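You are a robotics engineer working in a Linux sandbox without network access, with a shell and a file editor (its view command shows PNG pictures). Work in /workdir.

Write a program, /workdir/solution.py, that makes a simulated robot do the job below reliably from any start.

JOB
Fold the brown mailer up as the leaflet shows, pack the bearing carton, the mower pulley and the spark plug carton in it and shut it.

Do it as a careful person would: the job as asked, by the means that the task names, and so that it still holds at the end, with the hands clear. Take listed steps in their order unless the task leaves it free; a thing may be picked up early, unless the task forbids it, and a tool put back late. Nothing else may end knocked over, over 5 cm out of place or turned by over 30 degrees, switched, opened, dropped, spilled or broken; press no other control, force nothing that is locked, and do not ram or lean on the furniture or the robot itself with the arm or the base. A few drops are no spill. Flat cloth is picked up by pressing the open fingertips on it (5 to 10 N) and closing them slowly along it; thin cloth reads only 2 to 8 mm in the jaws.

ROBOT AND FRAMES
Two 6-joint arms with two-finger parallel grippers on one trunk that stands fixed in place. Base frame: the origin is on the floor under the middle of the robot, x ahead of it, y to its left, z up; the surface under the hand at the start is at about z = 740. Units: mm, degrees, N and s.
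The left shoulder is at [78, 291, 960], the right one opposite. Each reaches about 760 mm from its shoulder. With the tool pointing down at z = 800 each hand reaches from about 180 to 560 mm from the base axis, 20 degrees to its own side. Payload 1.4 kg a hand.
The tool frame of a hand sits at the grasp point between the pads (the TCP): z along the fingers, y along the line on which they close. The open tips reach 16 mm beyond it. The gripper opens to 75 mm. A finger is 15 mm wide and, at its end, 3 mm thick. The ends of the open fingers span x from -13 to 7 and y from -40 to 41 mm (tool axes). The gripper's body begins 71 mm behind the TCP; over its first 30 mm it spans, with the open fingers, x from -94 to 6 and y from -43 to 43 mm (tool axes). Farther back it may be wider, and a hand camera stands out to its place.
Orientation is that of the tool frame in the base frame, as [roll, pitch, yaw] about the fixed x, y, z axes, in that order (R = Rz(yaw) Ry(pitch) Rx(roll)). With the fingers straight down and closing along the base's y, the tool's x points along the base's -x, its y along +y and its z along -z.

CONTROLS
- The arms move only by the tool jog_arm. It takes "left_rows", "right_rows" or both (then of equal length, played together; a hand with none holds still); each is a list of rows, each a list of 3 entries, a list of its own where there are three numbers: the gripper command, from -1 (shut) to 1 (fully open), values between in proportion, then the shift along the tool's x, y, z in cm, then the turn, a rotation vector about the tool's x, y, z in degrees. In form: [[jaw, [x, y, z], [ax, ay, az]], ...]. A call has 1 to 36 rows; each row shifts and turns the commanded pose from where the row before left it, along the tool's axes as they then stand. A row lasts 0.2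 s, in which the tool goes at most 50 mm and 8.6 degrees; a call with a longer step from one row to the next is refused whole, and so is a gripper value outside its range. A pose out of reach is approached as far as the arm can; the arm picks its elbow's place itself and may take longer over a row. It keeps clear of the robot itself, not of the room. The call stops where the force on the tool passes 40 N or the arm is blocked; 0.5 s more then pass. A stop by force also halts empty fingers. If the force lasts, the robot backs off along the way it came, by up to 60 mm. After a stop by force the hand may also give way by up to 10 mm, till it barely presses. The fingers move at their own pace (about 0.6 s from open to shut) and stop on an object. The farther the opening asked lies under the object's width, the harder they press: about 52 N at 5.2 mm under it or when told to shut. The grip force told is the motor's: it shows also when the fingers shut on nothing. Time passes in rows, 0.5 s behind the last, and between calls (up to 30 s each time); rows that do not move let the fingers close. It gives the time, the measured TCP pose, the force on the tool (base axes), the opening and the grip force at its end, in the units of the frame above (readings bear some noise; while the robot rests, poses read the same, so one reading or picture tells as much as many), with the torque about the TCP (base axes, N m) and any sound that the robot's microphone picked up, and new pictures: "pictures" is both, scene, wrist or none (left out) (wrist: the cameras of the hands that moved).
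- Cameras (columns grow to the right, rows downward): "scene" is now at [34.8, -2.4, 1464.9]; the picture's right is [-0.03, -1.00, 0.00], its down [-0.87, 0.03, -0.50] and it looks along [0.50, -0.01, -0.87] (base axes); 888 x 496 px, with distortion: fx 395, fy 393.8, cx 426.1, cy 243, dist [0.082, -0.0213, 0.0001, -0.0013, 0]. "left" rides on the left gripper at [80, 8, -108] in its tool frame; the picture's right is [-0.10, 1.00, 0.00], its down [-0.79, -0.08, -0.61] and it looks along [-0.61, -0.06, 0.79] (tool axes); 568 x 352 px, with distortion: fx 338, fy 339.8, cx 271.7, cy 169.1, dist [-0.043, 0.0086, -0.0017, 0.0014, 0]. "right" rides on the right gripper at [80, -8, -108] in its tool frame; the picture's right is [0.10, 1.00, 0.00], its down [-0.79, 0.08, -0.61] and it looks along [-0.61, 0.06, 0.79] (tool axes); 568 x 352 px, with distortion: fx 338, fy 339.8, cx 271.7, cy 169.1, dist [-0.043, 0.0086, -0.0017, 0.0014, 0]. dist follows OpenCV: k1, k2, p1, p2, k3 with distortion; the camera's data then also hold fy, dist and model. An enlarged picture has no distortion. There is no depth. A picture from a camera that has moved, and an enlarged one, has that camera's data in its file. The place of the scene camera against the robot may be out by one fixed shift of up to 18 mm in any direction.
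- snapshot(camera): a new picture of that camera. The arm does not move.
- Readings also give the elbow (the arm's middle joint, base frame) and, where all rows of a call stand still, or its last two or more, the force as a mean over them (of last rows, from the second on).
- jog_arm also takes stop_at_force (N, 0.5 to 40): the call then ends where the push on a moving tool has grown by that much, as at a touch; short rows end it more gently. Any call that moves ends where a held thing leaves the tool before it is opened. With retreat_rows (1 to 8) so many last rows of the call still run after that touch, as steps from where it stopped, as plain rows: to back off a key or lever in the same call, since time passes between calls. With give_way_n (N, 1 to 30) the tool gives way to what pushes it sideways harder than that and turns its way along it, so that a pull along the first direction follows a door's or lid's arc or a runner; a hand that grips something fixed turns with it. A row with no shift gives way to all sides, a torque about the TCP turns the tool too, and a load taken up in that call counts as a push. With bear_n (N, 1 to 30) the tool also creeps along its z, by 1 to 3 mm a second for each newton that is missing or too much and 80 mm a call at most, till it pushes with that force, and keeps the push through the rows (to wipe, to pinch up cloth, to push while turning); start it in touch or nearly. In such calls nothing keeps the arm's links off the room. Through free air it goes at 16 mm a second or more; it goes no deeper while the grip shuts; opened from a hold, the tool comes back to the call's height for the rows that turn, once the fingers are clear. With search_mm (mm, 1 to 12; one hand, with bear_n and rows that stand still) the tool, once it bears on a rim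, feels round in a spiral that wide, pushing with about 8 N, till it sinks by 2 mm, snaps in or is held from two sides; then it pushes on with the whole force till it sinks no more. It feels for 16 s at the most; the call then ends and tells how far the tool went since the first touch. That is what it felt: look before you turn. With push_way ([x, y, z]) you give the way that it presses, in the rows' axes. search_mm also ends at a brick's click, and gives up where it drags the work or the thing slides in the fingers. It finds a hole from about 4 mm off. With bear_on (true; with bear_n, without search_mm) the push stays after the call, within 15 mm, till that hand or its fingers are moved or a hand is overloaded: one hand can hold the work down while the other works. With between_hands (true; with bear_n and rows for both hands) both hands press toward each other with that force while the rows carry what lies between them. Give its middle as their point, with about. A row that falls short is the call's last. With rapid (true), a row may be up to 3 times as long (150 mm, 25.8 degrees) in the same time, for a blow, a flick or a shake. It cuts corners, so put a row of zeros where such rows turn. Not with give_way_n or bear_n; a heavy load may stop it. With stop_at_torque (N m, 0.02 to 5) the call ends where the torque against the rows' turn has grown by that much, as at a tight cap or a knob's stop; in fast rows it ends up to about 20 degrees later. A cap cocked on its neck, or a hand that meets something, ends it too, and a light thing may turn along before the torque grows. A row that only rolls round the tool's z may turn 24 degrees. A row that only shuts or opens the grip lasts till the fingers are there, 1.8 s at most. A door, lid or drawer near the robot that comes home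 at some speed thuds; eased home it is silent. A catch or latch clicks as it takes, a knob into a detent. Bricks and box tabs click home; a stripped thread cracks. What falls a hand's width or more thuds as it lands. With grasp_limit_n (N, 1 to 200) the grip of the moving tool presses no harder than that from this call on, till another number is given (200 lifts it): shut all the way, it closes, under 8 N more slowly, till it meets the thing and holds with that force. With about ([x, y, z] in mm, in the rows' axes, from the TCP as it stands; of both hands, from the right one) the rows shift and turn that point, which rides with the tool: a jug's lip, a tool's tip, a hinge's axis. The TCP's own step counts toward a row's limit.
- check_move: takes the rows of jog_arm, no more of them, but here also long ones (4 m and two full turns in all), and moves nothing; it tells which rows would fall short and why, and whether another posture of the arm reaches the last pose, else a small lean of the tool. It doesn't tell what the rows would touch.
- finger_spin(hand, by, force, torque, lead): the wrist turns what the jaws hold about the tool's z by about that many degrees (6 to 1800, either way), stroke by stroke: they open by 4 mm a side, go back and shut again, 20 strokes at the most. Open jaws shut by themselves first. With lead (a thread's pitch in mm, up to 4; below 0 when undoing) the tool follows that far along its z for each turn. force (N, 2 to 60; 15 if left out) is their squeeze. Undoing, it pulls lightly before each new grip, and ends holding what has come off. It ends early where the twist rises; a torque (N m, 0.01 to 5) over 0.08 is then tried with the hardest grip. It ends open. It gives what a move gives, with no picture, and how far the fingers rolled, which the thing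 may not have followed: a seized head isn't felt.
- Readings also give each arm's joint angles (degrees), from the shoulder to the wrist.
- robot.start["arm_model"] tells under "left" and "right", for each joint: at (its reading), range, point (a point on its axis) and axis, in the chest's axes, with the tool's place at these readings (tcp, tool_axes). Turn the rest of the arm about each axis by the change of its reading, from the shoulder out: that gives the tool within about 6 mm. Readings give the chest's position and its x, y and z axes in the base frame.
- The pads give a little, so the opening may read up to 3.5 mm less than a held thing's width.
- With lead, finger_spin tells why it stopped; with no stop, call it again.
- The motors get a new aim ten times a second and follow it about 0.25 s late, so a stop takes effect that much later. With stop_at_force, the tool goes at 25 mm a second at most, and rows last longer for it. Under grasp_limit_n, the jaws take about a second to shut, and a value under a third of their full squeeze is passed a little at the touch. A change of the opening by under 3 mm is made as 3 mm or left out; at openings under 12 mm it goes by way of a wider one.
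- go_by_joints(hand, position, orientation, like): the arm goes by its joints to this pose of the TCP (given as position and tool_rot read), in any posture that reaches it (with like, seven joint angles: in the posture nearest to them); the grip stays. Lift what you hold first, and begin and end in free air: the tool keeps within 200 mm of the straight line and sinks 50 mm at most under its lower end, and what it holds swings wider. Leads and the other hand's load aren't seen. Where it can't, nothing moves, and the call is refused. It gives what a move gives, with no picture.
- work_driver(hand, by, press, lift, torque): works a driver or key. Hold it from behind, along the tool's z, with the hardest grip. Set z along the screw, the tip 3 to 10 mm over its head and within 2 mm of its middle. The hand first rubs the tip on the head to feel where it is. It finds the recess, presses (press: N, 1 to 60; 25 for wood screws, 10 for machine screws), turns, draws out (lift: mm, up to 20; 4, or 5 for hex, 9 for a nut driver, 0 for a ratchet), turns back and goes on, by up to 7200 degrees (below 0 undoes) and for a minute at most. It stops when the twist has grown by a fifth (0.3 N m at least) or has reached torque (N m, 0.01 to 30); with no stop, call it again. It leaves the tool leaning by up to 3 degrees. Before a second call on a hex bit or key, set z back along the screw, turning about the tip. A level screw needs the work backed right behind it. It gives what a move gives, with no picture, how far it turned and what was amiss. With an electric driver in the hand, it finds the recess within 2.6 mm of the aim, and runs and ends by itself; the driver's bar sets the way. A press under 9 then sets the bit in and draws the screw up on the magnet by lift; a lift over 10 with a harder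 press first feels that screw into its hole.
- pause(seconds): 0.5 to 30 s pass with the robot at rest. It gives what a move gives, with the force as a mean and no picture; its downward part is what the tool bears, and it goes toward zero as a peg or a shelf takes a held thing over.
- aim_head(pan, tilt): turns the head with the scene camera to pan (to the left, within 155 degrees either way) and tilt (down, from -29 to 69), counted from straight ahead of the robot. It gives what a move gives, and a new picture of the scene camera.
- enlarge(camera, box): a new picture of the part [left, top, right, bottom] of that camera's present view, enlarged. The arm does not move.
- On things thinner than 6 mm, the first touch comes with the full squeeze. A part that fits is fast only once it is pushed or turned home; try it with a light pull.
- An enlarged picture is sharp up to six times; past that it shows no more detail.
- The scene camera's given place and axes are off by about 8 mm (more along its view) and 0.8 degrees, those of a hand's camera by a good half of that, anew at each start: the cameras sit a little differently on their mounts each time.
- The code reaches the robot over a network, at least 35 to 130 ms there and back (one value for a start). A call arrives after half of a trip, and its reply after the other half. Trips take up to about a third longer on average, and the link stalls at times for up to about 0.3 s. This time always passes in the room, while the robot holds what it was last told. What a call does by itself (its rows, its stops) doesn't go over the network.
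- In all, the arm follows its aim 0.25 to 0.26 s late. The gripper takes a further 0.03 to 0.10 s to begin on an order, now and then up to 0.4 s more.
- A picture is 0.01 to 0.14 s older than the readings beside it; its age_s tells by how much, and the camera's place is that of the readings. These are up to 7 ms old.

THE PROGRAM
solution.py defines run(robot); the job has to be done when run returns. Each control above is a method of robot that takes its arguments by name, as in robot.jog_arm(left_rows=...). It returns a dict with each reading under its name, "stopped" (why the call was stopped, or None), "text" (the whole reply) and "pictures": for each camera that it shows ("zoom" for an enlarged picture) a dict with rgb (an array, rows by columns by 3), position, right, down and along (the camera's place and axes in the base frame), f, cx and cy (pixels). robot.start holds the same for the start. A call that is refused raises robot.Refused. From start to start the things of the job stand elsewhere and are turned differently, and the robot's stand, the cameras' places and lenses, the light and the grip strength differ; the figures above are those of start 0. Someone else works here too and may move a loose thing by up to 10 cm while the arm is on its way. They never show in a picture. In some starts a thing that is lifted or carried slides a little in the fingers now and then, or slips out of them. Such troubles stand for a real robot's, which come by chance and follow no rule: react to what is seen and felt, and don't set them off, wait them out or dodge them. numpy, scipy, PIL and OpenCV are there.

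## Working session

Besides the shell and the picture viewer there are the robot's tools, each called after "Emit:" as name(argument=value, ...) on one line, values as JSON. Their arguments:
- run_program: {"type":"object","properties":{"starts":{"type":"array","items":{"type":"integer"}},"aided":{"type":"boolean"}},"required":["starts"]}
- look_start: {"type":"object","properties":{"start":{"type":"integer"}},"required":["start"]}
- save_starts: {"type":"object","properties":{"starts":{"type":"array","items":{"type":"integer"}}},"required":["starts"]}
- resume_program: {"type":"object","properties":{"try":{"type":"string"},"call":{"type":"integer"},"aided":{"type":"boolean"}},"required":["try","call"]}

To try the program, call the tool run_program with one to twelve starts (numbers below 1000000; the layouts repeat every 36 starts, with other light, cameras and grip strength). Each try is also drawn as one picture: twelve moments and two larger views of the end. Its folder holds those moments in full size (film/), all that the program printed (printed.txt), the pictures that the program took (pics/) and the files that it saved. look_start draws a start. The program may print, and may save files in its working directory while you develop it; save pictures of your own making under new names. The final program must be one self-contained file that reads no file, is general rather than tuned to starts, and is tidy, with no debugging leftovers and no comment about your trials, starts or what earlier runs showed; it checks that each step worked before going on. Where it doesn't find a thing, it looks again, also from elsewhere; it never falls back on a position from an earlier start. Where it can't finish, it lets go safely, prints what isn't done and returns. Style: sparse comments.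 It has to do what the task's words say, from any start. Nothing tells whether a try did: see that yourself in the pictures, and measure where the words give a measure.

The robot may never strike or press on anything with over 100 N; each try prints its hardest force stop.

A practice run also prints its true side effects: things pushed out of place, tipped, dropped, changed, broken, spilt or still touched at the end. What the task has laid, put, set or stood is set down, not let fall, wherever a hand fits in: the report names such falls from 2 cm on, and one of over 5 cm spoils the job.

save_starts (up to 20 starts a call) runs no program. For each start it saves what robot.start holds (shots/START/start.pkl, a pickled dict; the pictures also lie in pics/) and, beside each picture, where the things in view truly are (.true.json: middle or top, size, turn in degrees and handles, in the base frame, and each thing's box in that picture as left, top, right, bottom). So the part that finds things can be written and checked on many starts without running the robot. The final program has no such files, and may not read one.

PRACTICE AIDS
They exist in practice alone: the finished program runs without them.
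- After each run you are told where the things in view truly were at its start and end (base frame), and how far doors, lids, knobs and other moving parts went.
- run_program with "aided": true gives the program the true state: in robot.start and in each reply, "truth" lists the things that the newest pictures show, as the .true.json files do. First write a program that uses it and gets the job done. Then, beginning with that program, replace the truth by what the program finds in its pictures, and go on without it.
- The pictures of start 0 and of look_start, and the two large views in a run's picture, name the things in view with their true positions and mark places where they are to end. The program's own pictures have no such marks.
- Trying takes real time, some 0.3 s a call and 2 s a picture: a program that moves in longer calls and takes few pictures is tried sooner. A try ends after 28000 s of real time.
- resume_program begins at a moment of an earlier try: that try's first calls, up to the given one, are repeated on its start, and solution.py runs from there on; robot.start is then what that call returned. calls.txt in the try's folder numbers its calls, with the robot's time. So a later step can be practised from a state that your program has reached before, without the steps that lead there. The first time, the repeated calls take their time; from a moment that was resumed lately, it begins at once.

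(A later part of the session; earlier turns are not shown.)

```bash
cd /workdir; sed -n 305,630p src/job.py
```

```text
    def drag(self, goal):
        """Two fingertips draw the mailer towards the goal, clear of the leaflet."""
        dots, lying = rims(self.folds), not self.folds
        limit = max(self.foot - 12, apply(self.M, dots)[:, 0].max())
        points = [(215, 0), (215, 40), (215, -40), (142, 40), (142, -40)]
        points += [(140, 98), (140, -98), (70, -100), (122, 208), (62, 295)] if lying else []
        points = np.array([[s * u, v, 3] for u, v in points for s in (1, -1)])
        middle, turn = np.array([0, 60, 0]), wrap(yaw_of(goal) - yaw_of(self.M))
        for most in (50, 35, 20, 8):
            step = np.clip(turn, -most, most)
            shift = apply(goal - self.M, middle)
            poses = []
            for t in np.linspace(0, 1, int(max(norm(shift) / 12, abs(step) / 3)) + 2):
                T = pose(t * shift) @ self.M @ about(middle, rz(t * step))
                poses.append(pose([min(0, limit - apply(T, dots)[:, 0].max()), 0, 0]) @ T)
            tracks = np.array([apply(T, points) for T in poses]).swapaxes(0, 1)
            tracks = [t for t in tracks if t[:, 0].min() > self.edge + 15]
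            reached = [[t for t in tracks if pointing(h, t[[0, len(t) // 2, -1]])[1] > 5] for h in HANDS]
            pairs = [((a - b)[:, 1].min() - 0.3 * np.abs(a + b)[:, 1].max(), a, b) for a in reached[0] for b in reached[1]]
            width, left, right = max(pairs, key=lambda pair: pair[0], default=(0, 0, 0))
            if width > 200 - 2 * (50 - most):
                return self.slide({'left': left, 'right': right}, 8)
        raise Failed('the mailer cannot be reached')

    def bring(self, x, *creases):
        """Brings the mailer in front of the robot, its lid to the far side."""
        goal = on_table(x, 0, -90)
        for _ in range(10):
            self.look(*creases)
            if abs(self.M[0, 3] - x) < 12 and abs(self.M[1, 3]) < 20 and gap(self.M, goal)[1] < 3.5:
                return
            self.drag(goal)
        raise Failed('the mailer could not be turned')

    # ------------------------------------------------------------ front and back walls

    def hold_side(self, hand):
        """One fingertip pins the flat side panel to the table."""
        self.travel(self.both([finger(215, 0, 90, 30, 15), finger(215, 0, 18, 30, 15)], [hand]), 0, settle=False)
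        self.move({hand: self.pushing(hand, finger(215, 0, 3, 30, 15), 10 * DOWN)}, mm=9, deg=3)

    def free_side(self, hand):
        self.move(self.both([finger(215, 0, 3, 30, 15), finger(215, 0, 70, 30, 15)], [hand]), mm=18, deg=4)

    def lift_ear(self, hand, wall):
        """One fingertip is planted on the wall; the other squeezes the ear's edge and rolls it up till it keeps a set."""
        s, name = SIGN[wall], f'{hand} {wall} ear'

        def span(a, w=3.0, jaws=75):
            return finger(98.5, s * 97, w, -1.5 - a, np.interp(a, [15, 45], [8, 28]), jaws / 2)

        def rolled(a, force=21):
            return self.pushing(hand, span(a, jaws=69), force * DOWN, 34.5)
        for a in (-6.5, -8, -5, -7, -9.5, -6):
            self.approach([hand], [up(85) @ span(0), span(a, 25)], 75)
            self.move({hand: [self.at(hand, span(a, 4)), rolled(a, 10), rolled(a)]}, mm=7)
            self.grip([hand], grasp_limit_n=7)
            self.note('squeeze', hand[0])  #D
            if self.holding([hand], 48, 74):
                a = 36
                self.move({hand: [rolled(x) for x in (*range(-4, 47, 3), 41, a)]})
                self.note('rolled', hand[0])  #D
            self.folds[name] = 20 * self.holding([hand], 45, 70)
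            if self.folds[name]:
                self.grip([hand], 75)
            self.move(self.both([span(a), span(a, 35), span(0, 95)], [hand]), mm=14)
            self.travel(self.both([finger(230, s * 60, 130, 15, 8)], [hand]), 75, settle=False, grasp_limit_n=200)
            self.look(name)
            if self.folds[name] > 10:
                return
        raise Failed(f'the {name} could not be lifted')

    def take_ears(self, wall):
        """Both hands get under the ears of a flat wall, pinch them, raise it halfway and turn to a better grip."""
        s, ears, first = SIGN[wall], [f'{h} {wall} ear' for h in HANDS], 8 if wall == 'back' else 25

        def scoop(u, w):
            return finger(u, s * 104, w, 40, 0, -37.5)
        for hand, name in zip(HANDS, ears):
            if self.folds.get(name, 0) <= 10:
                self.lift_ear(hand, wall)
        self.approach(HANDS, [scoop(195, 70), scoop(190, 25)], 75, *ears)
        self.move(self.both([scoop(185, 4), scoop(152, 4), by_ear(wall, 0, 40, first, -37.5)]), mm=8)
        self.play({h: [(self.at(h, by_ear(wall, 0, 40, first, -k / 2)), k) for k in (64, 52, 41, 30, 20, 11, 0, 0, 0, 0)]
                   for h in HANDS})
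        self.note('pinch', 'lr')  #D
        if not self.holding(HANDS):
            return
        self.move(self.both([by_ear(wall, a, 40, first) for a in np.linspace(5, 42, 9)]))
        for h in HANDS:
            self.grip([h], 11)
            self.move(self.both([by_ear(wall, 42, 40, f) for f in np.linspace(first, SLANT[wall], 6)], [h]))
            self.grip([h], rows=4)
        self.folds[wall] = 42
        self.note('regrip', 'lr')  #D

    def turn_wall(self, wall):
        """The hands fold a wall over by its ears, as far as their wrists go, and press its crease on the table."""
        def raised(hand, a):
            bend = np.interp(a, [45, 70, 90, 110, 128], [40, 22, 2, -6, -12])
            T = up(np.interp(a, [45, 70, 100, 120], [0, 12, 12, 0])) @ by_ear(wall, a, bend, SLANT[wall])
            return self.pushing(hand, T, np.interp(a, [110, 128], [0, 5]) * DOWN)
        self.move({h: [raised(h, a) for a in np.linspace(self.folds[wall], 85, 10)] for h in HANDS})
        self.M = on_table(365 if wall == 'back' else 430, 0, -90)
        self.move({h: raised(h, 85) for h in HANDS}, mm=15)
        self.move({h: [raised(h, a) for a in np.linspace(90, 128, 10)] for h in HANDS})
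        self.folds.update({wall: 126, **{f'{h} {wall} ear': -10 for h in HANDS}})
        self.note('over', 'lr')  #D
        ends = []
        for h, u in zip(HANDS, (-105, 105)):
            panel = self.pose(h) @ inv(sided(h, by_ear(wall, 128, -12, SLANT[wall]))) @ place(wall, {wall: 128})
            p, way = apply(panel, [u, SIGN[wall] * 66.5, 1.5]), panel[:3, 1]
            ends.append(p + way * (TABLE + 1.5 - p[2]) / way[2])
        x, y, _ = ends[1] - ends[0]
        self.M = on_table(*np.mean(ends, 0)[:2], np.degrees(np.arctan2(y, x))) @ pose([0, -SIGN[wall] * 66.5, 0])
        self.note('felt', 'lr')  #D

    def change_grip(self, hand, wall):
        """One hand takes its ear anew, turned half round, while the other holds the wall. Returns whether both hold."""
        self.move({hand: self.pose(hand)}, mm=10, deg=3)
        self.leave([hand], 24, 55)
        self.travel({hand: pose(self.M[:3, 0] * (-25 if hand == 'left' else 25)) @ up(70) @ self.aim(hand)}, settle=False)
        for k in (0, 14, -14):
            T = overhand(wall, 128, k - 22)
            self.travel(self.both([up(50) @ T @ back(75), T @ back(48)], [hand]), 56)
            self.note('by', hand[0])  #D
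            self.move(self.both([T], [hand]), mm=12)
            self.grip([hand], rows=4)
            self.note('flipped', 'lr')  #D
            if self.holding([hand]):
                self.move({hand: self.pushing(hand, overhand(wall, 128, -22), 4 * DOWN)}, mm=8, deg=3)
                break
            self.leave([hand], 56, 48)
        return self.holding(HANDS)

    def press_wall(self, wall):
        """Folds the wall so far that it will stay upright, and sets the mailer where its ears are turned in."""
        def bent(hand, a, force):
            return self.pushing(hand, overhand(wall, a, np.interp(a, [128, 150], [-24, -35])), force * DOWN)
        self.move({h: [bent(h, a, np.interp(a, [128, 156], [4, 10])) for a in np.linspace(130, 156, 10)] for h in HANDS})
        self.wait(5)
        self.note('flat', 'lr')  #D
        held = self.holding(HANDS, high=7)
        self.move({h: [bent(h, a, np.interp(a, [128, 156], [1, 8])) for a in np.linspace(152, 128, 8)] for h in HANDS})
        self.M = on_table(455 if wall == 'back' else 445, 0, -90)
        self.move({h: [bent(h, 128, 1), bent(h, 121, 1)] for h in HANDS}, mm=12, deg=3)
        self.note('eased', 'lr')  #D
        self.leave(HANDS, 56, 55)
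        self.move({h: up(60) @ self.aim(h) for h in HANDS})
        self.folds.update({wall: 90, **{f'{h} {wall} ear': -12 for h in HANDS}})
        self.note('up')  #D
        return held

    def fold_wall(self, wall):
        """Takes a wall from where it is to where it stands upright by itself."""
        ears = [f'{h} {wall} ear' for h in HANDS]
        for _ in range(4):
            self.park(jaws=75)
            if self.folds.get(wall, 0) < 30:
                self.take_ears(wall)
            else:
                self.pinch(HANDS, lambda k: by_ear(wall, self.folds[wall], k, SLANT[wall]), 50, 45)
            if self.holding(HANDS):
                self.turn_wall(wall)
            if not (self.holding(HANDS) and all(self.change_grip(h, wall) for h in HANDS)):
                self.let_go()
            elif self.press_wall(wall) and self.wall_angle(wall) > (70 if wall == 'back' else 82):
                return
            self.look(wall, *ears)
            self.wall_angle(wall)
        raise Failed(f'the {wall} wall does not stay up')

    def turn_ear(self, hand, wall):
        """Pinches an ear and folds it far enough for it to stay square to its wall."""
        s, slant, u, most = (1, 32, 155, 147) if wall == 'back' else (-1, -106, 149, 152)

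        def ear(a):
            return edgewise(f'right {wall} ear', {wall: 91, f'right {wall} ear': a}, u, s * 104, slant)
        for start in (-5 if s > 0 else 6, 45, 20):
            self.hold_side(other(hand))
            self.pinch([hand], lambda k: ear(start + k), 42 if s > 0 else 60, 45, 'back')
            self.note('ear', hand[0])  #D
            self.move(self.both([ear(a) for a in np.linspace(start, most, 24)], [hand]))
            self.note('turned', hand[0])  #D
            self.wait(15)
            turned = self.holding([hand])
            self.move(self.both([ear(a) for a in np.linspace(most, 88, 11)], [hand]))
            self.grip([hand], 24)
            self.move(self.both([ear(88) @ back(55), up(40) @ ear(88) @ back(55)], [hand]), mm=15)
            self.free_side(other(hand))
            self.note('in')  #D
            if turned:
                return self.folds.update({wall: 90, f'{hand} {wall} ear': 86})
        raise Failed(f'the {hand} {wall} ear does not stay in')

    def fold_back(self):
        self.bring(min(360, self.foot - 335))
        self.note('square')  #D
        self.fold_wall('back')

    def fold_front(self):
        self.fold_wall('front')

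    def turn_back_ears(self):
        self.bring(455, 'back')
        self.note('far')  #D
        for hand in HANDS:
            self.turn_ear(hand, 'back')

    def turn_front_ears(self):
        for hand in HANDS:
            self.turn_ear(hand, 'front')
        self.park()

    # ------------------------------------------------------------ side walls

    def wall_angle(self, wall):
        self.look(*{'back'} & set(self.folds), held=True)
        if wall == 'front':
            angle, clear = fluted(self.sight, self.M, np.arange(30, 105, 0.5))
            print('  flute', angle, '%.2f' % clear)  #D
            if clear > 0.1:
                self.folds[wall] = angle
        return self.folds.get(wall, 0)

    def tilt_wall(self, hand, wall, goal):
        """Pinches an ear from above and tilts its wall till the picture shows the angle wanted."""
        s = SIGN[wall]

        def ear(a):
            return about([0, s * 66.5, 1.5], rx(s * (a - 90))) @ finger(106, s * 22, 42, 0, 30 + 6 * s)
        angle = self.wall_angle(wall)
        self.pinch([hand], lambda k: ear(angle + k / 2), 40, 45)
        for _ in range(5):
            miss = goal - self.wall_angle(wall)
            self.note('tilt', hand[0])  #D
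            if abs(miss) < 1.2:
                break
            angle = np.clip(angle + miss, goal - 12, goal + 12)
            self.move(self.both([ear(angle)], [hand]), mm=6, deg=3)

    def hold_box(self, hand):
        """Pinches what stands at one side, two ears or a finished wall, and presses it down. Returns the hand's pose."""
        self.approach([hand], [astride(110, 125), astride(110, 82)], 50)
        self.move(self.both([astride(110, 23)], [hand]), mm=12)
        self.play({hand: [(self.at(hand, astride(u, 23)), k) for u, k in np.linspace((110, 50), (105, 12), 5)]})
        self.grip([hand], rows=4)
        self.note('astride', hand[0])  #D
        return astride(105, self.tip(hand)[2] - TABLE)

    def carry_box(self, hand, held, goal):
        self.move({hand: [up(4) @ self.at(hand, held), up(4) @ goal @ sided(hand, held)]}, mm=12, deg=4)
        self.M = goal
        self.move({hand: self.at(hand, held)})

    def free_box(self, hand, held):
        self.move({hand: self.at(hand, held)}, mm=10, deg=3)
        self.grip([hand], 32)
        self.move(self.both([astride(105, 115)], [hand]), mm=20)

    def roll_side(self, hand, held):
        """Raises a side, rolls its inner wall over the ears and squeezes it to the outer one."""
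        holder = other(hand)

        def upper(u, w, k, force):
            return self.pushing(hand, finger(u, -5, w, 58, 27, k / 2), force, k / 2), k

        def raising(a, r, k):
            return upper(108.2 + r * cosd(a) + 3 * sind(a), 1.5 + r * sind(a) - 3 * cosd(a), k, [-2.3 * sind(a), 0, 2.3 * cosd(a)])

        def bending(a, r, force):
            return upper(108.2 - r * sind(a) + 2 * cosd(a), 68.6 + r * cosd(a) + 2 * sind(a), 68,
                         [-force * cosd(a), 0, -force * sind(a)])

        def clasping(w, lean, k, down, inward):
            return self.pushing(hand, finger(111, -3, w, lean, 27, -k / 2), [-inward, 0, -down], -k / 2), k
        self.approach([hand], [finger(285, -5, 70, 45), finger(275, -5, 13, 52)], 0, settle=False, held=True)
        self.move({holder: self.at(holder, about([108, 0, 0], ry(9)) @ held)}, mm=6, deg=2)
        self.move(self.both([finger(228, -5, 12, 58)], [hand]), mm=12)
        self.note('under', 'lr')  #D
        T = self.at(holder, held)
        self.move({holder: [T, loaded(holder, T, 13 * DOWN, apply(inv(T), self.at(holder, pose([45, 0, 0]))[:3, 3]))]}, mm=6, deg=2)
        self.note('press', 'lr')  #D
        self.play({hand: [raising(a, 122, 0) for a in np.linspace(6, 45, 11)]
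                   + [raising(*x) for x in np.linspace((48, 122, 6), (90, 118, 68), 12)]})
        self.folds.update({hand + ' outer': 87, hand + ' top': 7, hand + ' inner': 6})
        self.look(held=True)
        self.note('90', hand[0])  #D
        self.play({hand: [bending(*x) for x in [(0, 50, 3.5), (0, 50, 5), *np.linspace((4, 50, 6), (43, 48, 6), 9)]]})
        self.folds.update({hand + ' outer': 90, hand + ' top': 40, hand + ' inner': 13})
        self.note('top', hand[0])  #D
        keys = np.array([(46, 58, 68, 4, 6), (48, 28, 56, 6, 6), (46, 0, 44, 6, 6), (27, 0, 42, 5, 4), (21, 0, 34, 2, 3)])
        for a, b in zip(keys, keys[1:]):
            self.look(held=True)
            self.folds.update({hand + ' top': 90, hand + ' inner': 40})
            self.play({hand: [clasping(*x) for x in np.linspace(a, b, 10)]})
            self.note('roll', hand[0])  #D
        # The tabs drag on the floor; the inner finger has to rise as it shuts, or they jam.
        for first, lean in ((34, 4), (22, 8), (22, 12), (22, 12)):
            self.play({hand: [clasping(*x) for x in np.linspace((21, 0, first, 2, 2), (25, lean, 6, -1, 0), 10)]})
            self.note('squeezed', hand[0])  #D
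            if self.width(hand) < 11.5:
                break
            self.grip([hand], 22)
        self.play({hand: [clasping(23, 0, 6, 1, 0)]})

    def iron_side(self, hand):
        """With a light squeeze on the double wall the pads slide down it and draw its tabs into the floor."""
        self.grip([hand], grasp_limit_n=10)
        self.note('shut', hand[0])  #D
        self.move({hand: self.pushing(hand, finger(105, -3, 8, 0, 27), 17 * DOWN)}, mm=7)
        self.note('ironed', hand[0])  #D
        self.move({hand: self.pose(hand)}, mm=12)
        self.grip([hand], 30, grasp_limit_n=200)
        self.move(self.both([finger(104, -3, 20, 0, 27), finger(104, -3, 95, 0, 27)], [hand]), mm=15)
        self.note('open', hand[0])  #D

    def latch_side(self, hand, force, u=103.5):
        """Presses the top of the double wall till its tabs click into the floor."""
        def top(w):
            return finger(u, -8, w, 0, 20)
        self.folds.update({hand + ' outer': 90, hand + ' top': 85, hand + ' inner': 95})
        self.look(held=True)
        self.approach([hand], [top(88)], 0, held=True)
        self.move({hand: [self.at(hand, top(68)), self.pushing(hand, top(70), [0, 0.2 * force, -force])]}, mm=6)
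```

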